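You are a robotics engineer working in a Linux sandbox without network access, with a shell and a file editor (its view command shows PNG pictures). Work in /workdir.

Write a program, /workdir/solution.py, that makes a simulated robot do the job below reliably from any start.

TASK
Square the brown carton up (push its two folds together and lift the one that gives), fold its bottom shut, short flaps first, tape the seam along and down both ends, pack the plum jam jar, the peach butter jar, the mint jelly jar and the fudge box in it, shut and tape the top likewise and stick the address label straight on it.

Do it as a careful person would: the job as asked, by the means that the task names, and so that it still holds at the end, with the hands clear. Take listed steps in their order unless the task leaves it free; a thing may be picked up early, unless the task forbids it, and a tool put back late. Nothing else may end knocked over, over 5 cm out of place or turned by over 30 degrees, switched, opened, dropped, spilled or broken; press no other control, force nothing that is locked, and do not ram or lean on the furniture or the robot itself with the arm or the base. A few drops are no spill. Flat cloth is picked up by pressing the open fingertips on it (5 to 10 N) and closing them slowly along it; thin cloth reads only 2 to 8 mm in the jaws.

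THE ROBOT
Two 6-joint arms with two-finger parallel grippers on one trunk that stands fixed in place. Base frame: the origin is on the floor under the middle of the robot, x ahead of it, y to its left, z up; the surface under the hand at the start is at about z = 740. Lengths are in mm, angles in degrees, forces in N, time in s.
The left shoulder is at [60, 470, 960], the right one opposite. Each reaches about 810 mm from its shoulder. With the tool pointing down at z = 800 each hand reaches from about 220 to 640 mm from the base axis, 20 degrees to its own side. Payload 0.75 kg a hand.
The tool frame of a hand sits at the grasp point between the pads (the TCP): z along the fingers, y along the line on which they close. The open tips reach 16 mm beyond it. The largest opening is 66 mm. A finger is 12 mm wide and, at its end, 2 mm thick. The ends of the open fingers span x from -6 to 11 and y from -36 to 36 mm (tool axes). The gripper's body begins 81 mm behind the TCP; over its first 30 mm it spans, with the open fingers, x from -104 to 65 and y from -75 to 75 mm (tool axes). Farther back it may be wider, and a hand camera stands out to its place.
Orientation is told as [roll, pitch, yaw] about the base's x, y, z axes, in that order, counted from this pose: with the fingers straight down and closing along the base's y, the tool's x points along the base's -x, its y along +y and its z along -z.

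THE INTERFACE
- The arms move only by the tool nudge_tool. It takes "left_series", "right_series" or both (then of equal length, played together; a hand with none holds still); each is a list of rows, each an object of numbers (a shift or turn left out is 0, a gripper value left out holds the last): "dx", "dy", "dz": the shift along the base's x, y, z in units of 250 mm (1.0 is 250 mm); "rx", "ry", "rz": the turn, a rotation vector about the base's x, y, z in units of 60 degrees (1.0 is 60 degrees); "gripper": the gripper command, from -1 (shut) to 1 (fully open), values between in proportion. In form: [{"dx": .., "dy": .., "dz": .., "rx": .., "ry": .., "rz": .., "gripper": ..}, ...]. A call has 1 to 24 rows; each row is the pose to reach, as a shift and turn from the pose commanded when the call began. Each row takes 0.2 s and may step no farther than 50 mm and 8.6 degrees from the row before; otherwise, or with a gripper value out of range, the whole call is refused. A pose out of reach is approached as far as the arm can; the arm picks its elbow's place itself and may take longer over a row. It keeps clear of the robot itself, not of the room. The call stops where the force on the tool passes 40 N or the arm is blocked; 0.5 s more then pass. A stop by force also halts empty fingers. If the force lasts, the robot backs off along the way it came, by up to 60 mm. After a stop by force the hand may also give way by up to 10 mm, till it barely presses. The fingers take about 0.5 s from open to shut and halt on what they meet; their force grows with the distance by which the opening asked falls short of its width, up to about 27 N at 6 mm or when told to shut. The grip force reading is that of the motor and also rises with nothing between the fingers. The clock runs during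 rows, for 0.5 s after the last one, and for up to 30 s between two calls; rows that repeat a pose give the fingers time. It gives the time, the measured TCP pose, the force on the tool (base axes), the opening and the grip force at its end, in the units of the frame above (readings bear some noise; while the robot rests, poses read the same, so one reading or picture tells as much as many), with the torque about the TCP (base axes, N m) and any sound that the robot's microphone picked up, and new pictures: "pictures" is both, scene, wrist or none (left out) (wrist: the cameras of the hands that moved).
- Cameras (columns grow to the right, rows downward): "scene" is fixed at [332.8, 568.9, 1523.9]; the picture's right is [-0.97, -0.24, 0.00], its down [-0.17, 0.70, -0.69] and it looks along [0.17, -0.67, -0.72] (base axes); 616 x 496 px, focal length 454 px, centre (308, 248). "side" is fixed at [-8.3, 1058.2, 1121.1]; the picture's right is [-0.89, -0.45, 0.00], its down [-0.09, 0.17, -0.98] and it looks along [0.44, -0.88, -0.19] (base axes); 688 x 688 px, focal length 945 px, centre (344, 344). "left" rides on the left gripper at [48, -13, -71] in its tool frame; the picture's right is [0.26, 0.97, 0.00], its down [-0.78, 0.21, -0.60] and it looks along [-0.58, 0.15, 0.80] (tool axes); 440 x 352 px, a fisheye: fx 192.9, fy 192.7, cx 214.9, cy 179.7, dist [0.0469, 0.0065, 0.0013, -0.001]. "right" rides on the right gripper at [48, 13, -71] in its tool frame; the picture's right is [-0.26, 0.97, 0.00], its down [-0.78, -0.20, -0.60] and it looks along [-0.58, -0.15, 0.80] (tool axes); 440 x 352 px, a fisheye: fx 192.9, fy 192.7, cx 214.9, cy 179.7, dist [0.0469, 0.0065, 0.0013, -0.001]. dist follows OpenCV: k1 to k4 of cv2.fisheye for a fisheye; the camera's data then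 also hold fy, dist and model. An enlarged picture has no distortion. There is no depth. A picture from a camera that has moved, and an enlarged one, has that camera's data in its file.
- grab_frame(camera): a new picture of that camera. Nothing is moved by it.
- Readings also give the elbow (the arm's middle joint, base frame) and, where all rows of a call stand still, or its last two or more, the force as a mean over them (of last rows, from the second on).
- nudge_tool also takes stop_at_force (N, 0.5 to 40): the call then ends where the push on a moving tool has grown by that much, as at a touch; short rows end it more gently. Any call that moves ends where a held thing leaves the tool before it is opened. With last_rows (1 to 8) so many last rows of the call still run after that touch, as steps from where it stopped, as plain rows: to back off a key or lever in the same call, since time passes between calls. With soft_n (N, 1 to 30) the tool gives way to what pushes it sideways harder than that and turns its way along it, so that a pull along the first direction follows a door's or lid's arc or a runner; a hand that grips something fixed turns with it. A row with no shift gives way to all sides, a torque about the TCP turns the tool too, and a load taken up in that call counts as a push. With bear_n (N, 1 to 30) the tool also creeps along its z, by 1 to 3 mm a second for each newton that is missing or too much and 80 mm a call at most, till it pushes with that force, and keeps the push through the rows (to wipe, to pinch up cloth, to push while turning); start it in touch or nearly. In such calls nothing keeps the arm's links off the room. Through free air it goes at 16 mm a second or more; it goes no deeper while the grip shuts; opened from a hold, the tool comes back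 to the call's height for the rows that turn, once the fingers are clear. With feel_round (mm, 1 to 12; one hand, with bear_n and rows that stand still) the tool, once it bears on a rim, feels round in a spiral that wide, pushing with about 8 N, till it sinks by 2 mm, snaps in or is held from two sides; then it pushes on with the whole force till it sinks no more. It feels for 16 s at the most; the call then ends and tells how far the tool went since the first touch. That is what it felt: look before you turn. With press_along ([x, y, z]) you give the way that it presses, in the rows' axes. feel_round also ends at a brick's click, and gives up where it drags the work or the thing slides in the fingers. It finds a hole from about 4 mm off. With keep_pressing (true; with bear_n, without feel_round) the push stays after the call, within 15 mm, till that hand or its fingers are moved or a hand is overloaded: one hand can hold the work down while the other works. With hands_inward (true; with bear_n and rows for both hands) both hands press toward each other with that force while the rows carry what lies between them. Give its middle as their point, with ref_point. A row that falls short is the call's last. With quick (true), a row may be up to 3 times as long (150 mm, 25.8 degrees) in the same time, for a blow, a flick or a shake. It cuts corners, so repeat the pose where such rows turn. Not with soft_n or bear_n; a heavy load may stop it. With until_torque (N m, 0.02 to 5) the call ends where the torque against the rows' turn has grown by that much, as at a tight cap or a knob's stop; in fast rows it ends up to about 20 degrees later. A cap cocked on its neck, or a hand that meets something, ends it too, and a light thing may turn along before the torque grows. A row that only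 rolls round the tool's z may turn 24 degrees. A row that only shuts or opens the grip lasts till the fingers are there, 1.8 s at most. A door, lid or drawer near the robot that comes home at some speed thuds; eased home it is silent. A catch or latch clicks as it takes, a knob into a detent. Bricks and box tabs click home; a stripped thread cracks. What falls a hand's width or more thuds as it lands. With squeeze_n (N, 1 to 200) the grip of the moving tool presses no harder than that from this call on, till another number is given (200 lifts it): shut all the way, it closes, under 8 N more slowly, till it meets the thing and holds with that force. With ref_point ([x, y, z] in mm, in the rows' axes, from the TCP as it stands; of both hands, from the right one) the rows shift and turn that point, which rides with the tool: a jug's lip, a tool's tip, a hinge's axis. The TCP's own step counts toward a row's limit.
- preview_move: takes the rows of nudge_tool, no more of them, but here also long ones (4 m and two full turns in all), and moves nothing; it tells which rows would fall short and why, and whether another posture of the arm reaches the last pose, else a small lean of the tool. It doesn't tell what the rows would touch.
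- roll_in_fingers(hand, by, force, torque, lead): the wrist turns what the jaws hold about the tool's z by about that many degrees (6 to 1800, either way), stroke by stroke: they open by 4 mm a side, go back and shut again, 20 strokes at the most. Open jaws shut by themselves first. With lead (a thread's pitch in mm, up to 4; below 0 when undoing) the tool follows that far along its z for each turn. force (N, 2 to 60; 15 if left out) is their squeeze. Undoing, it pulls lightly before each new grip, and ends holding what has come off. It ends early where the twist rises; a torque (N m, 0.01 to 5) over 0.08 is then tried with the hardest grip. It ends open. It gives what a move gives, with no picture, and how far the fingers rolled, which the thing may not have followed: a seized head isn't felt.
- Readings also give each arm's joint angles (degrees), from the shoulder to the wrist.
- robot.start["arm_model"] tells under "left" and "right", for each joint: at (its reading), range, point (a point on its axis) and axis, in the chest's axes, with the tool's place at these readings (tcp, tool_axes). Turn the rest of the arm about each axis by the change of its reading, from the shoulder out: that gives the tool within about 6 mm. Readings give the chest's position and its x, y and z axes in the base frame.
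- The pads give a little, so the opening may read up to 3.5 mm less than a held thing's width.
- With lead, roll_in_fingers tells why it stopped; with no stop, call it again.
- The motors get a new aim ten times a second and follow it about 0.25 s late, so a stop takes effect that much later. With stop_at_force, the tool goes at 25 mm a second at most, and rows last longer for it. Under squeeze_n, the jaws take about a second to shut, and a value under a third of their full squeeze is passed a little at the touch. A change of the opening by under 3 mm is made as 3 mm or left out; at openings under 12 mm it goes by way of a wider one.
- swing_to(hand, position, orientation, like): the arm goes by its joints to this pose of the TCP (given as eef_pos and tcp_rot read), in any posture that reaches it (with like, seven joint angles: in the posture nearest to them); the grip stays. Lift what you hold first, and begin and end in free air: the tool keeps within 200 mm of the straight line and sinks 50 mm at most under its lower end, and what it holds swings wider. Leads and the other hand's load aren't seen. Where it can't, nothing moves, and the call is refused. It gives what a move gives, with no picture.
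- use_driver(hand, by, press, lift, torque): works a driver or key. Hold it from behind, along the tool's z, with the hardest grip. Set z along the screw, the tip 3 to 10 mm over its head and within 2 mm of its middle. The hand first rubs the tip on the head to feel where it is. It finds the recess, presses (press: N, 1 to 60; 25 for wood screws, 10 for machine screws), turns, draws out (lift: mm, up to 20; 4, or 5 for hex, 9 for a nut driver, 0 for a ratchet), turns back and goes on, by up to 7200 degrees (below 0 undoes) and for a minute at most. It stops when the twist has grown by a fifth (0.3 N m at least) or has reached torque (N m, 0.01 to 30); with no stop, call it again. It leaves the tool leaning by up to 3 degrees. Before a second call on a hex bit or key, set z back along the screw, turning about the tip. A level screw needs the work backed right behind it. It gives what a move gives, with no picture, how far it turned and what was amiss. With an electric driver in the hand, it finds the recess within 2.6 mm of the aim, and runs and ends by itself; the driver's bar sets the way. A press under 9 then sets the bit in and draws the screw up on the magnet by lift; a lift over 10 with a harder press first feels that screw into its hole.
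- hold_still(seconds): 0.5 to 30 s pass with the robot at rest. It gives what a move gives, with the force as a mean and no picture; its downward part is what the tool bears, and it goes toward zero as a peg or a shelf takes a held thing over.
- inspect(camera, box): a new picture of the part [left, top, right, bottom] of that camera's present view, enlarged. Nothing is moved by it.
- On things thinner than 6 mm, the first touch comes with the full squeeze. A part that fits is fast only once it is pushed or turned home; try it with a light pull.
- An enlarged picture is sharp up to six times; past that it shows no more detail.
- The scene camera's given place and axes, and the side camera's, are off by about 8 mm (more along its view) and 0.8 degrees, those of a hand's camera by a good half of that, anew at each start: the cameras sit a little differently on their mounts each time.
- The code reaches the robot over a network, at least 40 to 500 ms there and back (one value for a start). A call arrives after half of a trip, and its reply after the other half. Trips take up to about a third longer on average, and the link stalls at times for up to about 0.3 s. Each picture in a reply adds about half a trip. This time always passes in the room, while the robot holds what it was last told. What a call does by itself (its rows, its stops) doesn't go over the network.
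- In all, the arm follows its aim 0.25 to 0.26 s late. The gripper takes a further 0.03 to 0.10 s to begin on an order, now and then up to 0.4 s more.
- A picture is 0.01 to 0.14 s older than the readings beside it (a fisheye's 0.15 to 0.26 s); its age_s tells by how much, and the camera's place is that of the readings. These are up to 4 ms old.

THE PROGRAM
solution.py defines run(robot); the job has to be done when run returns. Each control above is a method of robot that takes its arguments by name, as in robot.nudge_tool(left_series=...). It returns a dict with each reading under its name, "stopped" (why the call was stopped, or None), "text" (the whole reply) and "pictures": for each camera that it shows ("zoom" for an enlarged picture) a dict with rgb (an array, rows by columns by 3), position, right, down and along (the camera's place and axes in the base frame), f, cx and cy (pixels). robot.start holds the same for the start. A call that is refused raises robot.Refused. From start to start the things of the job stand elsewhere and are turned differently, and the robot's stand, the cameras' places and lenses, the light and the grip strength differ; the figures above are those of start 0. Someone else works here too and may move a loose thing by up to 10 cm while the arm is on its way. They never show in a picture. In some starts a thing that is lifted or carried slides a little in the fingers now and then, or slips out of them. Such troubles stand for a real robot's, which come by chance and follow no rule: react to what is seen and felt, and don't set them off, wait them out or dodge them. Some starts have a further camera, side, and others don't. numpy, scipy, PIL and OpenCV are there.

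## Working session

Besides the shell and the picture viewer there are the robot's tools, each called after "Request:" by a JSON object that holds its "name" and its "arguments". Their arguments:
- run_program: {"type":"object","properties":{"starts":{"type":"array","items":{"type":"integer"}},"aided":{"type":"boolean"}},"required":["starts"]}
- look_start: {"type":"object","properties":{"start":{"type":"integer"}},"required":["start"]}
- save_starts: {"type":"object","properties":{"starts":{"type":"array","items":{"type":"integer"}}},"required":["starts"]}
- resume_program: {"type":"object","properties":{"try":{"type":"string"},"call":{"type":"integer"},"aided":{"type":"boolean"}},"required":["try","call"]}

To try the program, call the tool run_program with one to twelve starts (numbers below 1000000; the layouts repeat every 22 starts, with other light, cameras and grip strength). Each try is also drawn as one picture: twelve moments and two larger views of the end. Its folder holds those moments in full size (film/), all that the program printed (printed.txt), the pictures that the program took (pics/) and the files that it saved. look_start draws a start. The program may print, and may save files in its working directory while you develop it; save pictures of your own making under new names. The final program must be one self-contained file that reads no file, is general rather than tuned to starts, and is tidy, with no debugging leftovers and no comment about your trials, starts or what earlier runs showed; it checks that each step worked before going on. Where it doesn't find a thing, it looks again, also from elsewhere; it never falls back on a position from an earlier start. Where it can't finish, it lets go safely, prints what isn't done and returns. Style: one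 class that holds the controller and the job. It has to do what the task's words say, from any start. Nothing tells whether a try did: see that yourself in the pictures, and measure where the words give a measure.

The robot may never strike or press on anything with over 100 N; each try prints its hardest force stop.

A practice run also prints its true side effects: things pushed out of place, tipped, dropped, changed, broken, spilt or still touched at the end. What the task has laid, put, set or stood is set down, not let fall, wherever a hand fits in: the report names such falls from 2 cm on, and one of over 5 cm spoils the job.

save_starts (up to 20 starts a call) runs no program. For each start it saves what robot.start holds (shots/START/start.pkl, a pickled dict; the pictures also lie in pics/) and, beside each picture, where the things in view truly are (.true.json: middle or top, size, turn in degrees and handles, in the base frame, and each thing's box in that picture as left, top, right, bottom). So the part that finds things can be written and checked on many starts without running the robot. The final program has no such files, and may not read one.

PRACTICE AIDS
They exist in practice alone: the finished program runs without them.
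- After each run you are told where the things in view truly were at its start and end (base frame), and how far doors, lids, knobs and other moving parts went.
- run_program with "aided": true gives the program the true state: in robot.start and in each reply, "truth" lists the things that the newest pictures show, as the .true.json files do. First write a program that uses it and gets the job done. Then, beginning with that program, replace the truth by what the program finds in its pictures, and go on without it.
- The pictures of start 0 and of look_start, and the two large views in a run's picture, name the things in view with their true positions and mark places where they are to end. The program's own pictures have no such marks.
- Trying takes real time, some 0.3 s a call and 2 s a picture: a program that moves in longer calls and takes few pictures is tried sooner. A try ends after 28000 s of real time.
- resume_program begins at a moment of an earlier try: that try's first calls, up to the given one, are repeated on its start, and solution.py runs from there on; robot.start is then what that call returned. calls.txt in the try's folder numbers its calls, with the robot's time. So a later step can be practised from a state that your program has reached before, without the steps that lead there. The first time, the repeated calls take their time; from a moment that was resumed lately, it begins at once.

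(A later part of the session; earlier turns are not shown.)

```bash
cd /workdir && cat src/k_open.py src/m_pack.py
```

```text
    # ------------------------------------------------------------------ opening the carton

    def at(self, x, y, z, rot, *opening):
        """Fingertips at a place in the carton's frame."""
        centre, yaw = self.things[CARTON]
        return tips_at(centre + rz(yaw) @ vec(x, y, z), rz(yaw) @ rot, *opening)

    def gap(self):
        """The y of the gun's left side and of the feeder's right side."""
        (gun, _), (feeder, yaw) = self.things[GUN], self.things[FEEDER]
        return gun[1] + 65, feeder[1] - np.abs(cos_sin(yaw)).sum() * 60

    def work_place(self):
        """Where the carton stands for taping and packing."""
        low, high = self.gap()
        return vec(400, max(min(-5, high - 190), low + 130, -35), 0)

    @staticmethod
    def on_fold(k, inward, z, lean=None):
        """Place and attitude of open fingers at the flat carton's left (1) or right (-1) fold."""
        lean = 14.5 - 1.5 * k if lean is None else lean
        return 0, k * (HALF_FLAT - inward), z + 10.5 * cos_sin(lean)[1], hand(-k * 90, 90 - lean)

    def next_stop(self, yaw):
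        """Where the flat carton is slid to: far turns are made where there is most room."""
        place, heading = self.flat_place
        if abs(yaw - heading) > 58:
            return vec(430, sum(self.gap()) / 2, TABLE), yaw + np.sign(heading - yaw) * 58
        return place, heading

    def fold_room(self, centre, yaw):
        """How clear of gun and feeder the flat carton is, with a hand beside each fold."""
        shape = np.vstack([rectangle(122, 174), rectangle(70, 110)] + [
            hand_outline(side, tips_at(vec(x, y, z), rot), 66)
            for side, k in SIGN.items() for x, y, z, rot in [self.on_fold(k, -12, 0)]])
        return self.clearance(shape @ rz(yaw).T + centre, (CARTON,) + ITEMS)

    def plan_squaring(self):
        """Chooses where the flat carton is to lie, and notes what it sweeps on its way there."""
        self.flat_place = min(
            ((vec(x, y, TABLE), yaw) for x, y, yaw in itertools.product(
                range(375, 511, 15), range(-120, 161, 8), range(-15, 16, 5))),
            key=lambda place: (5 * max(0, 15 - self.fold_room(*place)) + abs(place[0][0] - 450) / 6
                               + abs(place[0][1]) / 10 + abs(place[1]) / 2))
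        centre, yaw = self.things[CARTON]
        self.swept = rectangle(122, 240) @ rz(self.flat_place[1]).T + self.flat_place[0]
        while True:
            place, heading = self.next_stop(yaw)
            self.swept = np.vstack([self.swept] + [
                rectangle(122, 174) @ rz(yaw + (heading - yaw) * t).T + centre + (place - centre) * t
                for t in np.linspace(.2, 1, 5)])
            centre, yaw = place, heading
            if yaw == self.flat_place[1]:
                return

    def line_up_flat(self):
        """Slides the flat carton, under both hands, to where its folds can be got at."""
        for _ in range(8):
            centre, yaw = self.find_carton('flat')
            place, heading = self.next_stop(yaw)
            shift, turn = place - centre, heading - yaw
            self.trace('room', round(self.fold_room(centre, yaw)), place, heading)
            if (abs(turn) < 7 and np.linalg.norm(shift) < 20
                    and self.fold_room(centre, yaw) > min(9, self.fold_room(place, heading) - 4)):
                return

            def spot(k, t, z):
                point = centre + shift * t + rz(turn * (t - .5)) @ Y * k * 72 + Z * z
                return within_reach(SIDE[k], tips_at(point, hand(-k * 90, 70), 0))

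            self.both(lambda k: [spot(k, 0, 130), spot(k, 0, 30)])
            self.settle(*SIGN)
            self.both(lambda k: [spot(k, 0, 1)], speed=40)
            self.both(lambda k: [spot(k, t, 1) for t in (.25, .5, .75, 1)], speed=50)
            self.trace('dragged')
            self.both(lambda k: [spot(k, 1, 18)], speed=15)
            self.both(lambda k: [spot(k, 1, 130)])
        raise Unfinished('the flat carton would not slide into place')

    def fold(self, k, inward, z, lean=None):
        return self.at(*self.on_fold(k, inward, z + self.floor[k], lean), 66)

    def over_fold(self, inward, z, lean, depth=14):
        """The right fingers against their fold, with the tips some way below it."""
        c, s = cos_sin(FINGER_TAPER - lean)
        return within_reach('right', self.fold(-1, inward - depth * s, z - depth * c, lean))

    def raised(self, k, angle, z=8, off=0):
        """A hand at its fold when the short walls have risen by this angle."""
        c, s = cos_sin(angle)
        if k > 0:
            return self.fold(k, 6 + z * c / s - off, z, max(13, angle - 39))
        return self.over_fold(9 + 145 * (1 - c) - off, 4 + 145 * s,
                              np.interp(angle, (38, 56, 90), (6, -3, -10)), np.clip(angle - 32, 6, 14))

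    def feel_floor(self, *sides):
        """Touches the table beside the flat carton's folds, to know its height for each hand."""
        self.floor = {1: 0, -1: 0}
        self.move(**{s: [self.fold(SIGN[s], 0, 130), self.fold(SIGN[s], -15, 16)] for s in sides})
        self.settle(*sides)
        self.move(**{s: [self.fold(SIGN[s], -15, -5)] for s in sides}, speed=30)
        self.floor.update({SIGN[s]: self.pose(s)[0][2] - self.fold(SIGN[s], 0, 0)[0][2] for s in sides})
        self.trace('floor', vec(*self.floor.values()))

    def break_flat(self):
        """Pushes the folds together and lifts the right one. False if the walls stay flat.

        They give only when the fingertips meet the folds at their very hinges: the left one on
        the table, the right one a few millimetres over it. Too high, they ride over the fold.
        """
        def pushing(k, inward, lift=0):
            return self.fold(k, inward, .3 if k > 0 else self.fold_height + lift)

        self.feel_floor(*SIGN)
        self.both(lambda k: [self.fold(k, -17, 12), pushing(k, -9)], speed=30)
        self.settle(*SIGN, within=.6)
        self.both(lambda k: [pushing(k, -3)], speed=25)
        self.settle(*SIGN, within=.6)
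        self.both(lambda k: [pushing(k, 0), pushing(k, 9, 4)], speed=25)
        flat = self.span()
        self.trace('flat', round(flat))
        if flat > 2 * HALF_FLAT - 5:
            self.both(lambda k: [pushing(k, 10, 28), pushing(k, 19, 28), pushing(k, 19, 68)], speed=20)
        self.trace('gave', round(flat - self.span()), self.fold_height)
        if 3 < flat - self.span() < 21:
            return True
        self.fold_height += -1 if self.span() < 2 * HALF_FLAT - 5 else .8
        self.both(lambda k: [pushing(k, 6, 3), pushing(k, -12, 3), self.fold(k, -12, 130)], speed=50)
        return False

    def take_folds(self, angle):
        """Brings the hands to the folds of a carton that stands partly open."""
        centre, yaw = self.things[CARTON]
        self.things[CARTON] = centre - rz(yaw) @ Y * 72, yaw
        self.feel_floor('left')
        point, rot, opening = self.raised(-1, angle, off=25)
        self.go('right', within_reach('right', (point + Z * 80, rot, opening)))
        self.both(lambda k: [self.raised(k, angle, .3, 20)], speed=50)
        self.settle(*SIGN, within=1)
        self.both(lambda k: [self.raised(k, angle, .3)], speed=25)

    def bend_over(self, begun):
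        """Raises the walls, slides the carton to the middle and bends them past square."""
        def bent(k, angle):
            c, s = cos_sin(angle)
            if k > 0:
                return self.fold(k, 6 + 200 * (1 - c), 6 + 200 * s, 51 + angle * .3)
            return self.over_fold(154 - min(angle, 10) / 2, 149, angle * .48 - 10)

        self.both(lambda k: [self.raised(k, max(angle, begun), .3) for angle in (38, 47, 56)], speed=50)
        self.both(lambda k: [self.raised(k, 62)])
        low, high = self.gap()
        middle = vec(455, np.clip(0, low + 145, high - 240), TABLE)
        self.things[CARTON] = middle - Y * 72, 0
        self.both(lambda k: [self.raised(k, 62)], speed=50, turn=15)
        self.both(lambda k: [self.raised(k, angle) for angle in (71, 80, 90)]
                  + [bent(k, angle) for angle in (4, 10, 20, 30, 40, 50)], speed=50)
        self.trace('bent')
        self.both(lambda k: [bent(k, angle) for angle in (40, 30, 20, 10, 0)], speed=60)
        self.move(left=[self.shifted('left', vec(0, 25, 10)), self.shifted('left', vec(0, 50, 170))],
                  right=[self.shifted('right', vec(0, -50, 0)), self.shifted('right', vec(0, -70, 70))],
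                  speed=80)
        self.shape, self.things[CARTON] = 'tube', (middle, 0)

    def square_up(self):
        self.find_carton('tube')
        if self.skew < 28:
            return True
        if self.skew < 78:
            self.take_folds(90 - self.skew)
            self.bend_over(90 - self.skew)
        else:
            self.line_up_flat()
            if self.break_flat():
                self.bend_over(30)
        return False

    def stand_up(self):
        """Takes the open carton by both short bottom flaps and stands it on its top end."""
        centre, yaw = self.find_carton('tube', 'inverted')
        if self.shape == 'inverted':
            return True
        middle = centre + rz(yaw) @ (rx(self.skew) @ Z * HALF_WIDTH + Z * 1.5)
        place = self.work_place() * (0, .5, 0) + X * 390

        def flap(k, t, height, back=0, *opening):
            axes = rz(yaw * (1 - t)) @ ry(90 * t)
            skewed = axes @ rx(self.skew * max(1 - 2 * t, 0))
            rot = axes @ hand(0, 17 + back / 9)
            point = middle + (place - middle) * min(1.5 * t, 1)
            point = vec(*point[:2], height) + axes @ Y * k * HALF_LENGTH + skewed @ vec(-85, 0, 30)
            return (point - rot[:, 2] * back, rot) + opening

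        for side, k in SIGN.items():
            self.swing(side, flap(k, 0, middle[2] + 80, 70), flap(k, 0, middle[2]), flap(k, 1, 878))
        self.both(lambda k: [flap(k, 0, middle[2], 60, 50)])
        self.settle(*SIGN)
        self.both(lambda k: [flap(k, 0, middle[2])], speed=70)
        self.both(lambda k: [flap(k, 0, middle[2], 0, 0)], hold=4)
        self.trace('pinched')
        expect(all(.8 < self.opening(side) < 8 for side in SIGN), 'a short flap was not gripped')
        self.both(lambda k: [flap(k, t, z) for t, z in ((.17, 860), (.45, 888), (.72, 895), (1, 878))],
                  speed=100)
        self.both(lambda k: [flap(k, 1, 858)], speed=40)
        self.trace('stood')
        self.both(lambda k: [flap(k, 1, 861, 0, 40)], hold=3)
        self.move(**{side: [self.shifted(side, Z * 10), within_reach(side, self.shifted(side, Z * 75))]
                     for side in SIGN})
        self.shape, self.things[CARTON] = 'inverted', (place, -90)
        return False

    def crease(self):
        """Bends both short bottom flaps right in and holds them there, so that they stay shut."""
        def straddle(k, out, z, lean, opening):
            return self.at(-k * out, 7, z - 4, rz(90) @ rx(-k * lean) @ DOWN, opening)

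        def push(k, angle, radius, lean, off=0):
            out, z = on_flap(HALF_LENGTH, angle, radius, off)
            c, s = cos_sin(lean)
            return straddle(k, out + 30 * c, z - 30 * s, lean, 60)

        # The light carton slides unless both flaps push back alike, or one hand holds it first.
        near, far = self.bends[2:]
        turns = [(1, -1)] if abs(near - far) < 25 else [(1,), (-1,)] if near > far else [(-1,), (1,)]
        self.both(lambda k: [push(k, 0, 120, 20, 30), push(k, 0, 50, 20, 25)])
        self.settle(*SIGN)
        for hands in turns:
            self.move(**{SIDE[k]: [push(k, *way) for way in (
                (0, 50, 20), (25, 50, 15), (50, 46, 10), (75, 42, 5), (100, 38, 5), (125, 35, 5))]
                for k in hands}, speed=60)
            self.trace('pushed')
            for opening in (30, 16, 8, 8):
                with contextlib.suppress(Slipped):
                    self.move(**{SIDE[k]: [straddle(k, 104 - opening / 2, -25, 5, opening)]
                                 for k in hands}, speed=30, hold=1)
        self.call(self.robot.hold_still, seconds=min(8 + 10 * self.tries, 30))
        self.trace('creased')
        self.both(lambda k: [straddle(k, 85, -22, 5, 60), straddle(k, 85, 50, 10, 60),
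                             straddle(k, 100, 110, 15, 60)], speed=60)

    def fold_short_flaps(self):
        self.find_carton('inverted')
        if min(self.bends[2:]) > 89 - 3 * self.tries:
            return True
        self.crease()
        return False

    # ------------------------------------------------------------------ packing

    def grasp(self, name, heading, flatter):
        """The pose that holds an item, and the one to come at it from.

        A jar is come at level, so that the fingers centre it, the box from above.
        """
        box, rot = name == FUDGE, hand(heading, PACK_PITCH - flatter)
        point = (vec(*self.things[name][0][:2], TABLE + (31 if box else 51))
                 + rz(heading) @ X * 6 * box - rot[:, 2] * 8)
        return (point, rot), (point - 45 * unit(rot[:, 2] * (1, 1, box or flatter < 0)), rot)

    def grasp_cost(self, name, side, heading, flatter):
        poses = self.grasp(name, heading, flatter)
        joints = [self.postures(side, pose)[0] for pose in poses]
        if reach(side, *poses[0]) > 590 or min(map(joint_room, joints)) < 5:
            return math.inf
        outline = np.vstack([hand_outline(side, pose, 66) for pose in poses])
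        room = min(self.clearance(outline, [name]), outline[:, 2].min() - TABLE + 10,
                   np.maximum(outline[:, 0] - PLATFORM[0], outline[:, 2] - PLATFORM[1]).min())
        return (4 * max(0, 15 - room) + 2 * abs(flatter) + 25 * self.askew(name, heading)
                + 2 * max(0, 22 - min(q[4] for q in joints)) + max(abs(q[3]) for q in joints) / 20
                + abs(joints[0][5]) / 20 + reach(side, poses[0][0], DOWN) / 20)

    def askew(self, name, heading):
        return name == FUDGE and abs(wrap(self.things[name][1] - heading, 180)) > 7

    def jars_of(self, side):
        """The jars that an arm has packed, or that stand on its side for it to pack."""
        return {jar for jar in JARS if self.packed.get(jar) == side
                or self.things[jar][0][1] * SIGN[side] > 100 and jar not in self.packed}

    def choose_grasp(self, name):
        """The arm, and the heading and flatness of its hand, that suit an item best."""
        sides = [side for side in SIGN if name == FUDGE or len(self.jars_of(side) - {name}) < 2]
        ways = itertools.product(sides, wrap(self.things[name][1] + np.arange(0, 360, 15)),
                                 (0, 8, 16, 28, -28))
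        way = min(ways, key=lambda way: self.grasp_cost(name, *way))
        if self.grasp_cost(name, *way) == math.inf:
            raise Unfinished(f'the {name} is out of reach')
        return way

    def holds(self, side, name):
        return abs(self.opening(side) - WIDTHS[name] + 1) < 4

    def come_to(self, name, side, near, flipped=False):
        """Brings the open hand to a pose near a thing, looking on the way whether that stays put."""
        point, rot = near()
        self.swing(side, within_reach(side, (vec(*point[:2], 925), rot)), flipped=flipped)
        self.grip(side, 66)
        if not self.still_there(name, side):
            return False
        point, rot = near()
        self.go(side, within_reach(side, (vec(*point[:2], max(point[2], 838)), rot)))
        if not self.still_there(name, side):
            return False
        self.go(side, within_reach(side, near()))
        self.settle(side)
        return True

    def turn_box(self, side, heading):
        """Turns the fudge box where it lies, till it points along a heading."""
        def pose(turned, up=0):
            centre, yaw = self.things[FUDGE]
            turn = wrap(heading - yaw, 180)
            rot = within_reach(side, (centre, hand(wrap(yaw + turn / 2, 180) + turn * (turned - .5))))[1]
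            return tips_at(vec(*centre[:2], TABLE + 19 + up), rot)

        if self.come_to(FUDGE, side, lambda: pose(0, 45)):
            self.go(side, pose(0), speed=40)
            self.grip(side, 0, squeeze_n=8)
            self.go(side, pose(.3), pose(.6), pose(1))
            self.trace('turned', heading)
            self.let_go(side, 66)
            self.things[FUDGE] = self.things[FUDGE][0], heading

    def pick(self, name):
        """Takes an item up. Gives the arm, and the heading and flatness of its hand."""
        for _ in range(6):
            side, heading, flatter = self.choose_grasp(name)
            if self.askew(name, heading):
                self.turn_box(side, heading)
            elif (self.come_to(name, side, lambda: self.grasp(name, heading, flatter)[1])
                  and not self.askew(name, heading)):
                break
            self.rise(side)
        else:
            raise Mishap(f'the {name} could not be got at')
        grasp = self.grasp(name, heading, flatter)[0]
        self.go(side, grasp, speed=60)
        self.grip(side, 0, squeeze_n=10 if name == FUDGE else 200)
        self.trace('picked', name, heading, flatter)
        expect(self.holds(side, name), f'the {name} was not gripped')
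        self.payload[side], self.held, self.way_back = .1 if name == FUDGE else .2, (name, side), [grasp]
        foot = vec(*self.things[name][0][:2], TABLE)
        aside = max([0 * X] + [rz(a) @ X * 10 for a in range(0, 360, 45)],
                    key=lambda shift: min(40, self.clearance((foot + shift)[None], [name])))
        self.carry(self.shifted(side, aside + Z * 15), speed=40)
        return side, heading, flatter

    def carry(self, *waypoints, speed=150):
        """Moves the held item on, noting the way back and checking that it is still held."""
        name, side = self.held
        for waypoint in waypoints:
            self.go(side, within_reach(side, waypoint), speed=speed)
            self.way_back.insert(0, self.goal(side))
            expect(self.holds(side, name), f'the {name} slipped')

    def carry_over(self, end, turn):
        """Lifts the held item and takes it level to a pose, turning by this angle on the way."""
        point, rot = self.goal(self.held[1])
        lifted = vec(*point[:2], end[0][2])
        self.carry((lifted, rot), ((lifted + end[0]) / 2, rz(turn / 2) @ rot), end)

    def set_down(self, point, opening):
        name, side = self.held
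        self.lower(side, point[2])
        self.trace('down')
        expect(self.holds(side, name) and math.dist(self.pose(side)[0], point) < 16,
               f'the {name} did not get to its place')
        self.let_go(side, opening)
        self.held = None

    def in_lane(self, name, centre):
        """Whether an item here would be in the way of the work on the carton."""
        if centre[0] < 605 and abs(centre[1] - self.work_place()[1]) < 270:
            return True
        return self.shape == 'flat' and block_distance(self.swept, BLOCKS[name], centre, 0) < 25

    def free_spot(self, name, side):
        """A bare place aside, handy for this arm and near the item."""
        centre = self.things[name][0]
        spots = [vec(x, y * SIGN[side], TABLE) for x in range(420, 641, 20) for y in range(200, 561, 20)]
        return min(spots, key=lambda spot: (
            1000 * (self.in_lane(name, spot) or not self.is_bare(spot))
            + 10 * max(0, 90 - self.clearance(spot[None], [name]))
            + abs(np.linalg.norm((spot - SHOULDER[side])[:2]) - 550)
            + np.linalg.norm(spot - centre) / 5))

    def set_aside(self, name, side, heading, flatter):
        """Carries the held item to a free spot and turns it for a good grasp."""
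        old, spot = self.things[name], self.free_spot(name, side)

        def cost(new):
            self.things[name] = spot, new
            return (self.grasp_cost(name, side, new, flatter) + self.grasp_cost(name, side, new, 0)
                    + abs(new - heading) / 15)

        new = min(range(-90, 91, 15), key=cost)
        point, rot = self.grasp(name, new, flatter)[0]
        self.things[name] = old
        self.trace('! aside', name, spot)
        self.carry_over((point + Z * 95, rot), new - heading)
        self.carry((point + Z * 15, rot))
        self.set_down(point - Z, 66)
        self.things[name] = spot, new
        self.rise(side)

    def clear_lane(self):
        self.widen_gap()
        self.plan_squaring()
        for name in ITEMS:
            if self.in_lane(name, self.things[name][0]):
                self.set_aside(name, *self.pick(name))
        return True

    def put_in(self, name, side, heading):
        """Takes the held item in at the far side, where the hand fits, and over to its slot."""
        (centre, yaw), k = self.things[CARTON], SIGN[side]
        level = self.way_back[-1][0][2] + 7

        def place(x, y):
            return centre + rz(yaw) @ vec(x, -k * y, 0)

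        def pose(x, y, above, turn):
            rot = hand(yaw - k * (90 - turn), PACK_PITCH)
            return within_reach(side, (vec(*(place(x, y) - rot[:, 2] * 8)[:2], level + above), rot))

        jars = list(self.packed.values()).count(side)
        if name == FUDGE:
            entry, x, y, turn = 31, 6 * (jars == 1), 27, 0
        else:
            entry, x, y, turn = 37, 120 * jars - 60, 36, 90 * jars - 45
        self.carry_over(pose(0, entry, 200, 0), yaw - k * 90 - heading)
        self.carry(pose(0, entry, 178, 0), speed=60)
        self.settle(side, within=3)
        self.carry(pose(0, entry, 48, 0), speed=70)
        self.trace('in')
        self.carry(pose(x, y, 8, turn), speed=40)
        self.set_down(pose(x, y, -2, turn)[0], WIDTHS[name] + 8)
        self.packed[name], self.things[name] = side, (place(x, y), yaw + 90)
        self.go(side, pose(x * .8, entry, 35, turn * .8), pose(0, entry, 55, 0), speed=50)
        self.go(side, pose(0, entry, 150, 0))
        self.shift(side, vec(-40, k * 170, 20), 66)

    def pack(self, name):
        if name not in self.packed:
            self.find_carton('upright')
            side, heading, flatter = self.pick(name)
            if flatter:
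                self.set_aside(name, side, heading, flatter)
            else:
                self.put_in(name, side, heading)
        return name in self.packed

    def put_item_back(self):
        """After a mishap: takes the item back the way it came, unless it has left the fingers."""
        (name, side), self.held = self.held, None
        if self.holds(side, name):
            point, rot = self.way_back.pop()
            self.go(side, *self.way_back, (point + Z * 8, rot), speed=70)
            self.lower(side, point[2] - 1)
            self.let_go(side, 66)
        elif self.shape == 'upright' and self.over_carton(side):
            self.packed[name], self.things[name] = side, (self.tips(side), 0)
```

```bash
cd /workdir && cat exp/dev.py; cat mk; cat lg; cat st; cat final; ./lg 86 134 open 170 | head -150
```

```text
import pickle, base64, json, time, zlib, traceback
np.set_printoptions(precision=1, suppress=True, linewidth=170)
V=vec; K=tuple(SIGN.items()); TN={GUN:'red tape gun'}
class Tap:
    def __init__(s,r,b): s.r,s.b=r,b
    def __getattr__(s,n):
        f=getattr(s.r,n)
        if n in('start','Refused'): return f
        def g(**k):
            o=f(**k)
            if o.get('pictures'): s.b.note(o)
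            return o
        return g
def log(*a):
    with open('log.txt','a') as f: print(' '.join(' '.join(map(str,a)).split()),file=f)
class Dev(CartonPacker):
    SPY=()
    SKIP=('robot','reply','truth','fresh','views','saved')
    def __init__(self, robot):
        if 'left_eef_pos' not in robot.start: robot.start.update(robot.hold_still(seconds=.5))
        self.truth={}; self.fresh={}; self.saved=[]; self.step=''
        super().__init__(Tap(robot,self)); self.note(robot.start)
        if ST: self.__dict__.update(pickle.loads(zlib.decompress(base64.b64decode(ST)))); self.seen_at=None
    def state(self, tag):
        d={k:v for k,v in self.__dict__.items() if k not in self.SKIP}
        with open('state.txt','a') as f: f.write(json.dumps([tag,self.reply['time'],base64.b64encode(zlib.compress(pickle.dumps(d))).decode()])+'\n')
    def note(self, r):
        t=r.get('truth') or []
        if isinstance(t,dict): t=t['things']
        self.fresh={x['name']:x for x in t}; self.truth.update(self.fresh)
    def look(self,side):
        v=super().look(side); self.saved.append(dict(v,truth=dict(self.fresh),step=self.step,time=self.reply['time'],things=dict(self.things),by=traceback.extract_stack()[-2].name)); return v
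    def plan_rows(self, paths, speed, turn):
        for s in paths:
            m=max(reach(s,*w[:2]) for w in paths[s])
            if m>604: log('  ! far',s,round(m))
        rows=super().plan_rows(paths,speed,turn)
        for s in paths:
            q=min((r[s][0] for r in rows),key=joint_room)
            if joint_room(q)<1: log('  ! limit',s,q)
            if min(abs(r[s][0][4]) for r in rows)<8: log('  ! singular',s)
        return rows
    def extra(self):
        x=[l[:110] for l in self.reply['text'].split('\n') if l and not l.startswith(('left_','right_','time','chest')) and 'joints allow' not in l and 'stops so far' not in l and not (l.startswith('heard') and self.payload['right']>.4 and 'thud' not in l)]
        if x: log('  !',[f.name+':%d'%f.lineno for f in traceback.extract_stack() if f.name not in('go','move','both','shift','grip','extra','swing','swing_joints','run_steps','call','carry','lower','rise','let_go','roll')][-1],x)
    def call(self,*a,**k):
        super().call(*a,**k); self.extra()
    def trace(self, *tag):
        if self.SPY and self.step in self.SPY and not str(tag[0]).startswith(('!','room','floor','dragged')):
            self.zoom('scene',V(*self.things[CARTON][0][:2],830),260); t=self.fresh
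            if CARTON in t: c,a=carton_truth(t,self.shape,self.things[CARTON][1]); tag+=('C',c[:2].round(),a,'t%g'%t[CARTON]['tilt'])
            if self.step=='open': tag+=tuple('w%.0f'%(180-x['now'] if 'back' in n else x['now']) for n,x in t.items() if n.endswith('wall'))[:1]
        if str(tag[0]).startswith('! '): return log(*tag)
        log(*tag,*['| %s e%s F%s o%.0f'%(s[0],np.round(self.pose(s)[0]-self.goal(s)[0]).astype(int),np.round(self.force(s)).astype(int),self.opening(s)) for s in SIGN])
    def snap(self, cam): return self.robot.grab_frame(camera=cam)
    def zoom(self, cam, p, half):
        c=self.cams.get(cam)
        if not c: return
        d=np.asarray(p,float)-c['position']; z=d@c['along']
        u=c['cx']+c['f']*(d@c['right'])/z; v=c['cy']+c['f']*(d@c['down'])/z; h=c['f']*half/z; H,W=2*c['cy'],2*c['cx']; hw=h*W/H
        return self.robot.inspect(camera=cam,box=[int(max(0,u-hw)),int(max(0,v-h)),int(min(W,u+hw)),int(min(H,v+h))])
    def angles(self,t): return ' '.join('%s=%g'%(''.join(w[0] for w in n.split()[2:]),x['now']) for n,x in sorted(t.items()) if 'now' in x)
    def tape_report(b,l):
        W=rz(b.things[CARTON][1]); log(np.round(l).astype(int),'p%.1f'%b.roller_push(),'e',np.round(W.T@(b.pose('right')[0]-b.goal('right')[0])).astype(int),'F%.0f'%b.force('right')[2],''.join(s[0] for s in b.sounds))
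    gauge=V(0,0,0)
    def own(b,c): return rz(b.gauge[2])@V(*c)+(*b.gauge[:2],0)
    def find_all(b,views):
        ok=super().find_all(views); t=b.truth; ns=[n for n in ITEMS+(LABEL,) if n in t]
        if len(ns)>2:
            b.gauge=least_squares(lambda x:np.ravel([(rz(x[2])@V(*t[n]['centre'])-b.things[n][0])[:2]+x[:2] for n in ns]),V(0,0,0),loss='cauchy',f_scale=2).x
            log('gauge',b.gauge,*[n[:4]+str(np.round(b.things[n][0]-b.own(t[TN.get(n,n)]['centre']))[:2].astype(int)) for n in ITEMS+(LABEL,GUN) if TN.get(n,n) in t])
        return ok
    def calibrate(b,views):
        n=super().calibrate(views); log('inliers',n,b.errors['left'][:6],b.errors['right'][:6]); return n
    def still_there(b,n,side):
        ok=super().still_there(n,side); t=b.fresh.get(TN.get(n,n)); b.saved[-1]['name']=n
        if t: log('   err',(b.things[n][0]-b.own(t['centre']))[:2],'' if n in JARS else '%.0f'%wrap(b.things[n][1]-t['yaw']-b.gauge[2],180))
        return ok
    def find_carton(b,*shapes,**k):
        n=len(b.saved); t={}
        try: return super().find_carton(*shapes,**k)
        finally:
            for v in b.saved[n:]: t.update(v['truth']); v['shape']=b.shape; v['shapes']=shapes; v['all']=t; v['fit']=b.things[CARTON],b.bends
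            if CARTON in t:
                sh,x=truth_of(b,b.saved[-1]); c=V(*x[:2],RIMS[sh]); a=x[2]
                log('   err',(rz(-a)@(b.things[CARTON][0]-c))[:2],'%.1f'%(b.things[CARTON][1]-a),'true',x[3:].round(),*[m[:4]+str(np.round(rz(-a)@(b.own(t[m]['centre'])-c)).astype(int))+str(t[m]['tilt'] or '') for m in ITEMS+(LABEL,) if m in t and np.linalg.norm(V(*t[m]['centre'])-c)<130])
    TAGS='survey lane open stand short bottom tip1 tip2 plum peach mint fudge top label'.split()
    def run_steps(self,first=None,last=None):
        if not ST: self.cams={c:{k:v for k,v in p.items() if k!='rgb'} for c,p in self.robot.start['pictures'].items() if c in('scene','side')}
        st=list(zip(self.TAGS,self.steps())); names=self.TAGS
        try:
            for n,f in st[names.index(first or names[0]):names.index(last or names[-1])+1]:
                self.step=n; log('==',n,round(self.reply['time'])); self.achieve(*f[1:]); self.state(n)
            print('through',n,round(self.reply['time'])); log('== THROUGH',round(self.reply['time']))
        except Exception as e:
            print('FAILED in',self.step,repr(e)[:120]); log('FAILED',repr(e)[:150],[f.name+':%d'%f.lineno for f in traceback.extract_tb(e.__traceback__)][1:7]); self.snap('scene'); self.snap('left'); self.snap('right')
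        finally:
            for i in range(0,len(self.saved),60): pickle.dump(dict(views=self.saved[i:i+60],errors=self.errors,tint=self.table_tint,gauge=self.gauge),open('views%s.pkl'%(i//60 or ''),'wb'))
    def recover(self):
        self.snap('scene'); super().recover()
def truth_of(b,v):
    t=v['all']; sh=v['shape']; (c0,a0),_=v['fit']
    if CARTON not in t: return None
    c,a=carton_truth(t,sh,a0); c=Dev.own(b,c); a+=b.gauge[2]
    w=[x['now'] if 'back' not in n else 180-x['now'] for n,x in t.items() if n.endswith('wall')]
    if sh=='tube': return sh,V(*c[:2],a,90-w[0] if w else np.nan)
    if sh in('flat','lying'): return sh,V(*c[:2],a)
    f=rz(-a)@(Dev.own(b,t[CARTON]['centre'])-c); skew=0
    if w:
        skew=(90-w[0])*(-1 if sh=='upright' else 1); c=c-rz(a)@X*f[1]*math.sin(math.radians(skew))
    bends=np.full(4,np.nan)
    for n,x in t.items():
        if n.endswith('bottom flap' if sh=='inverted' else 'top flap'):
            p=rz(-a)@(Dev.own(b,x['centre'])-c)
            bends[(0 if p[1]>0 else 1) if 'front' in n or 'back' in n else (2 if p[0]<0 else 3)]=x['now']
    return sh,np.r_[c[:2],a,skew,bends]
def carton_truth(t,shape,near):
    f=t[CARTON]; c=V(*f['centre']); a=f['yaw']+90
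    if shape=='flat': return V(*c[:2],TABLE)+rz(a)@V(0,-72,0),wrap(a)
    if shape=='tube': return V(*c[:2],TABLE),wrap(a)
    if shape=='lying':
        w=[V(*x['centre']) for n,x in t.items() if n in(CARTON,CARTON+' back wall')]
        if len(w)==2: a=bearing((w[0]-w[1])[:2])+90; a=near+wrap(a-near,180); c=(w[0]+w[1])/2
        else: a=near; c=c+rz(a)@Y*74.5*np.sign((V(400,0,0)-c)@rz(a)@Y)
        c=c+rz(a)@X*36; return V(*c[:2],946),a
    up=shape=='upright'; c=c+rz(a)@X*(-74.5 if up else 74.5)
    return V(*c[:2],840 if up else 911),near+wrap(a-90-near,180)
RG=rz(180)@DOWN
def gun_truth(t,G0):
    t=t.get('red tape gun')
    if not t or 'handles' not in t: return None
    H=V(*t['handles'][0]); d=V(*t['centre'])-H
    def f(x):
        G=Rotation.from_rotvec(x).as_matrix()@G0
        return np.r_[G@V(94.3,17.2,0)-d,(math.degrees(math.acos(G[2,2]))-t['tilt'])*1.5,x*.5]
    r=least_squares(f,V(.01,.01,.01)); return H,Rotation.from_rotvec(r.x).as_matrix()@G0
def chk(tag,s,poses,kg=0,n=6):
    ps=[poses[0][:2]]+[blend(a,b,(i+1)/n) for a,b in zip(poses,poses[1:]) for i in range(n)]; o=[]
    for q in inverse(s,*ps[0]):
        qs=[q]
        for p in ps[1:]: qs.append(min((x+360*np.round((qs[-1]-x)/360) for x in inverse(s,*p)),key=lambda x:np.abs(x-qs[-1]).sum()))
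        o.append('room %d bend %d'%(min(map(joint_room,qs)),min(abs(q[4]) for q in qs)))
    print(tag,s,'reach %d load %.1f'%(max(reach(s,*p) for p in ps),max(shoulder_load(inverse(s,*p)[0],kg) for p in ps)),'| A',o[0],'| B',o[1])
#!/bin/bash
# usage: ./mk CLASS [first [last [run start tag]]]   builds a dev solution.py; prints the call number to resume from
cd /workdir; cat src/[a-y]_*.py > solution.py
python3 - "$@" >> solution.py <<'P'
import json,sys,glob
a=sys.argv[1:]+['']*6; st=None
if a[3]:
    d='/workdir/runs/%03d_start%s'%(int(a[3]),a[4])
    tag,t,st=[x for x in map(json.loads,open(d+'/state.txt')) if str(x[0])==a[5]][-1]
    n=[l.split()[0] for l in open(d+'/calls.txt') if l.split()[0].isdigit() and float(l.split()[1])<=t+.051][-1]
    print('resume',d,n,file=sys.stderr)
print('\nST=',repr(st)); print(open('/workdir/exp/dev.py').read())
print(open(a[0]).read() if a[0].endswith('.py') else 'def run(robot): %s(robot).run_steps(%r,%r)'%tuple(a[:3]))
P
python3 -c "import ast;ast.parse(open('/workdir/solution.py').read())"
#!/bin/bash
# usage: ./lg run start [from-step [width]]
f=/workdir/runs/$(printf %03d $1)_start$2/log.txt
sed -n "/^== ${3:-}/,\$p" $f | grep -v '^File\|^\^\|^~\|^self\.' | sed 's/\[ /[/g; s/brown carton//g' | cut -c1-${4:-170}
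#!/usr/bin/env python3
# usage: ./st run  -> one compact line per start
import sys,glob,re
for d in sorted(glob.glob('/workdir/runs/%03d_start*'%int(sys.argv[1])),key=lambda d:int(d.split('start')[1])):
    s=int(d.split('start')[1]); o=[]; step=''
    try: L=open(d+'/log.txt').read().split('\n')
    except FileNotFoundError: print(s,'no log'); continue
    n={}
    for l in L:
        if l.startswith('== '): step=l.split()[1]; t=l.split()[-1]
        elif 'MISHAP' in l: o.append(step+':'+l[9:75])
        elif l.startswith('FAILED'): o.append(step+':'+l[:190])
        elif l.startswith('! blocked'): o.append(step+':blocked')
        elif 'thud' in l: o.append(step+':thud')
        elif 'out of reach' in l: o.append(step+':reach@'+l.split()[1].split(':')[0])
        elif l.startswith(('! taped','! stuck')): o.append(l[2:40] if 'taped' in l or float(l.split()[2])>.4 else '')
        elif l.startswith(('gave','creased','! searched','dragged')): k=l.strip('! ').split()[0]; n[k]=n.get(k,0)+1
    print(s,'L%d'%(s%22),step,t,' '.join('%s%d'%(k[:2],v) for k,v in n.items()),'|','; '.join(x for x in o if x))
#!/usr/bin/env python3
# builds the final solution.py from src (development lines stripped)
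import glob,re,ast,sys
s=''.join(open(f).read() for f in sorted(glob.glob('/workdir/src/[a-y]_*.py')))
tree=ast.parse(s); drop=set()
for n in ast.walk(tree):
    if isinstance(n,ast.Expr) and isinstance(n.value,ast.Call) and isinstance(n.value.func,ast.Attribute) and n.value.func.attr in('trace','tape_report'):
        drop|=set(range(n.lineno,n.end_lineno+1))
s=''.join(l for i,l in enumerate(s.splitlines(True),1) if i not in drop)
s=s.rstrip('\n')+'\n\n\ndef run(robot):\n    CartonPacker(robot).do_job()\n'
ast.parse(s); open(sys.argv[1] if sys.argv[1:] else '/workdir/solution.py','w').write(s)
print(len(s.splitlines()),'lines; longest',max(map(len,s.splitlines())))
== open 134
! carton tube [461. 92.3 1.1 86.3] [] 0.9
err [-1.3 4.7] 0.3 true [88.]
! carton flat [463.5 13.8 1.5] [] 0.93
err [0.1 -1.9] 0.8 true []
room -8 [450. 24. 740.] -10 | l e[1 1 4] F[1 -1 -1] o66 | r e[0 1 1] F[-2 -2 -2] o66
dragged | l e[4 -9 15] F[3 -6 7] o0 | r e[12 -1 14] F[8 2 6] o0
! carton flat [457. 22.5 -3.7] [] 0.92
err [-0.8 -1.4] 0.5 true []
room -7 [450. 24. 740.] -10 | l e[-2 1 -1] F[3 -3 1] o66 | r e[-1 0 0] F[2 2 0] o66
dragged | l e[3 -6 14] F[-2 2 18] o0 | r e[9 -2 14] F[6 4 2] o0
! carton flat [458.2 20.9 -4.2] [] 0.92
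err [-0.4 -2.1] 1.0 true []
room -8 [450. 24. 740.] -10 | l e[-1 1 -1] F[3 -2 0] o66 | r e[-1 -1 0] F[2 1 1] o66
dragged | l e[4 -5 14] F[5 -4 4] o0 | r e[9 -1 14] F[7 3 3] o0
! carton flat [456. 20.7 -5.8] [] 0.92
err [-0.4 -1.4] 0.4 true []
room -4 [450. 24. 740.] -10 | l e[-2 1 0] F[2 -2 0] o66 | r e[-2 -1 0] F[2 2 1] o66
dragged | l e[3 -7 14] F[6 -5 4] o0 | r e[13 0 14] F[7 4 4] o0
! carton flat [453.3 21.5 -7. ] [] 0.92
err [-0.7 -1.8] 0.2 true []
room 2 [450. 24. 740.] -10 | l e[-2 1 -1] F[3 -2 1] o66 | r e[-1 -1 0] F[3 3 0] o66
dragged | l e[1 -4 14] F[0 -2 9] o0 | r e[14 0 14] F[7 2 6] o0
! carton flat [452.4 22.2 -8.4] [] 0.91
err [0.1 -2.4] 0.8 true []
room 7 [450. 24. 740.] -10 | l e[-2 1 -1] F[3 -3 2] o66 | r e[-1 -1 0] F[2 3 1] o66
dragged | l e[5 -6 13] F[-1 -1 10] o0 | r e[7 4 13] F[6 2 4] o0
! carton flat [453.5 23.3 -8.7] [] 0.91
err [-1. -1.5] 0.5 true []
room 8 [450. 24. 740.] -10 | l e[-1 1 -1] F[2 -2 0] o66 | r e[-2 -1 -1] F[2 3 0] o66
dragged | l e[6 -5 14] F[3 1 8] o0 | r e[7 1 14] F[7 5 4] o0
! carton flat [451.2 23.2 -8.8] [] 0.92
err [-1.3 -1.6] 0.4 true []
room 10 [450. 24. 740.] -10 | l e[-2 1 -1] F[2 -2 0] o66 | r e[-1 0 1] F[1 2 0] o66
floor [0.8 -1.2] | l e[1 0 6] F[-13 6 12] o66 | r e[2 0 4] F[-5 -4 7] o66
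flat 349 | l e[7 9 0] F[-3 11 4] o66 | r e[1 -9 -5] F[-5 -11 1] o66
gave 7 5.3 | l e[10 16 1] F[-2 14 7] o66 | r e[3 -9 -3] F[-1 -6 -1] o66
bent | l e[10 14 -7] F[0 13 -3] o66 | r e[8 -14 10] F[1 -10 10] o66
! carton tube [449.9 -3.9 -0.2 18. ] [] 0.92
err [-0.7 -1.4] -0.0 true [18.]
== stand 393
pinched | l e[4 2 2] F[-1 6 4] o2 | r e[1 1 1] F[-1 -2 5] o2
stood | l e[-1 1 9] F[8 -7 7] o2 | r e[-3 0 4] F[6 6 3] o2
! carton inverted [396.2 -2.7 -89.9 0.6] [3. 0. 2. 2.] 0.86
err [0.8 1.1] 0.3 true [1. 0. 1. -0. 0.]
== short 428
pushed | l e[-2 -10 10] F[4 -9 4] o61 | r e[1 4 9] F[5 7 5] o61
! crease:1253 ['stopped in row 3 (right hand): the held thing left the tool; the commanded pose is now the measured one']
! crease:1253 ['stopped in row 3 (right hand): the held thing left the tool; the commanded pose is now the measured one']
! crease:1253 ['stopped in row 2 (right hand): the held thing left the tool; the commanded pose is now the measured one']
creased | l e[-1 -1 0] F[0 -1 0] o8 | r e[0 1 1] F[0 -1 -1] o9
! carton inverted [400.4 -4.1 -89.5 1.1] [3. -0. 102. 97.] 0.89
err [1.9 1.3] -0.3 true [2. 0. 1. 101. 96.]
== bottom 470
! tape 0.1 [-20.9 15.2 0. ]
pinched | l e[-1 -2 0] F[-6 2 0] o2 | r e[-2 -1 0] F[1 2 1] o66
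turned | l e[0 3 0] F[0 4 5] o2 | r e[-2 -1 0] F[1 0 0] o66
! carton inverted [397. 1.5 -23.7 2.2] [6. -3. -2. 103.] 0.86
err [0.4 1. ] 0.5 true [3. 0. 1. 101. 96.]
folded right | l e[1 3 0] F[1 4 4] o2 | r e[1 2 9] F[0 -2 10] o0
rolled | l e[-1 1 0] F[-1 -2 1] o2 | r e[1 3 9] F[0 0 10] o0
hold | l e[3 -5 23] F[0 0 17] o0 | r e[1 1 0] F[3 3 -1] o50
! carton inverted [395.9 3.8 -22. 0.7] [93. 92. 11. 30.] 0.88
err [-0.6 -0.9] 1.2 true [1. 86. 91. 103. 99.]
! seen tape gun 0.66 [1.7 -3.3 0. ] -1.5
! seen tape gun 0.62 [-1.7 0. 0. ] 0.0
err [2.2 -3. ] 0
[155 80 68] p-1.1 e [-2 1 -8] F-5
[150 55 84] p-0.8 e [-1 1 -8] F-4
! grip [45.2 0.1 -1.3] [0.4 -3.9 -1.2] 0.84
! start_strip:1764 ['heard: thud', 'stopped in row 7 (right hand): the held thing left the tool; the commanded pose is now the measured one']
! MISHAP stopped in row 7 (right hand): the held thing left the tool; the commanded pose is now the measured one
! carton inverted [396.8 16.8 -23. 2.2] [51. 57. 91. 90.] 0.88
err [-0.8 -0.9] 0.2 true [3. 50. 54. 101. 96.]
! tape 0.33 [-0.1 -22.8 0. ]
folded left right | l e[3 -4 19] F[1 0 12] o0 | r e[1 2 10] F[0 0 8] o0
hold | l e[3 -7 23] F[1 -1 16] o0 | r e[1 2 1] F[2 3 0] o50
! carton inverted [395.4 15.6 -22.4 2. ] [93. 90. 13. 28.] 0.89
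err [-1. -1.3] 0.8 true [3. 86. 91. 101. 96.]
! seen tape gun 0.01 [-188.3 -180. 0. ] -10.5
! searched tape gun 0.16 [111.7 138.3 0. ] 155.5
! searched tape gun 0.12 [113.3 138.3 0. ] 155.5
! searched tape gun 0.12 [-70. 108.3 0. ] 228.5
! searched tape gun 0.5 [245. 115. 0.] 121.5
! seen tape gun 0.28 [0. 0. 0.] 3.0
! searched tape gun 0.37 [6.7 5. 0. ] 354.5
! searched tape gun 0.43 [5. 5. 0.] -4.5
! searched tape gun 0.4 [6.7 5. 0. ] -4.5
! searched tape gun 0.4 [1.7 3.3 0. ] -1.5
FAILED Unfinished('the tape gun was not found again') ['achieve:1911', 'seal:1820', 'take_gun:1704', 'grip_gun:1671', 'come_to:1317', 'still_there:2020']
```

```bash
cd /workdir && ls runs/086_start134 runs/086_start134/pics | head -60; tail -30 runs/086_start134/calls.txt | cut -c1-200; cat pv; cat runs/086_start134/printed.txt | tail -30 | cut -c1-400
```

```text
runs/086_start134:
calls.txt
film
film.png
log.txt
pics
printed.txt
solution.py
state.txt
views.pkl
views1.pkl

runs/086_start134/pics:
000_left.json
000_left.png
000_right.json
000_right.png
000_scene.json
000_scene.png
000_side.json
000_side.png
006_left.json
006_left.png
010_left.json
010_left.png
013_left.json
013_left.png
017_left.json
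017_left.png
021_left.json
021_left.png
025_left.json
025_left.png
029_left.json
029_left.png
032_left.json
032_left.png
036_left.json
036_left.png
040_left.json
040_left.png
043_left.json
043_left.png
047_left.json
047_left.png
051_left.json
051_left.png
054_left.json
054_left.png
058_right.json
058_right.png
062_right.json
062_right.png
065_right.json
065_right.png
069_right.json
069_right.png
073_right.json
073_right.png
077_right.json
413 779.6 s swing_to
414 781.1 s hold_still
415 781.5 s grab_frame
416 784.5 s swing_to
417 786.2 s hold_still
418 786.7 s grab_frame
419 790.4 s swing_to
420 791.8 s hold_still
421 792.4 s grab_frame
422 794.6 s swing_to
423 796.1 s hold_still
424 796.5 s grab_frame
425 799.2 s swing_to
426 800.6 s hold_still
427 801.2 s grab_frame
428 803.3 s swing_to
429 804.8 s hold_still
430 805.2 s grab_frame
431 808.4 s swing_to
432 809.8 s hold_still
433 810.2 s grab_frame
434 813.3 s swing_to
435 814.7 s hold_still
436 815.1 s grab_frame
437 817.2 s swing_to
438 818.6 s hold_still
439 819.1 s grab_frame
440 822.0 s grab_frame
441 822.7 s grab_frame
442 823.4 s grab_frame
#!/bin/bash
# usage: ./pv run cols width [first last]: montage of the run's pictures to view/a.jpg
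d=$(ls -d runs/$(printf %03d $1)*); f=$(ls $d/pics/*.png | grep -v /000_ | sed -n "${4:-1},${5:-99}p")
python3 tools/mont.py view/a.jpg $2 $3 $f
FAILED in bottom Unfinished('the tape gun was not found again')
```

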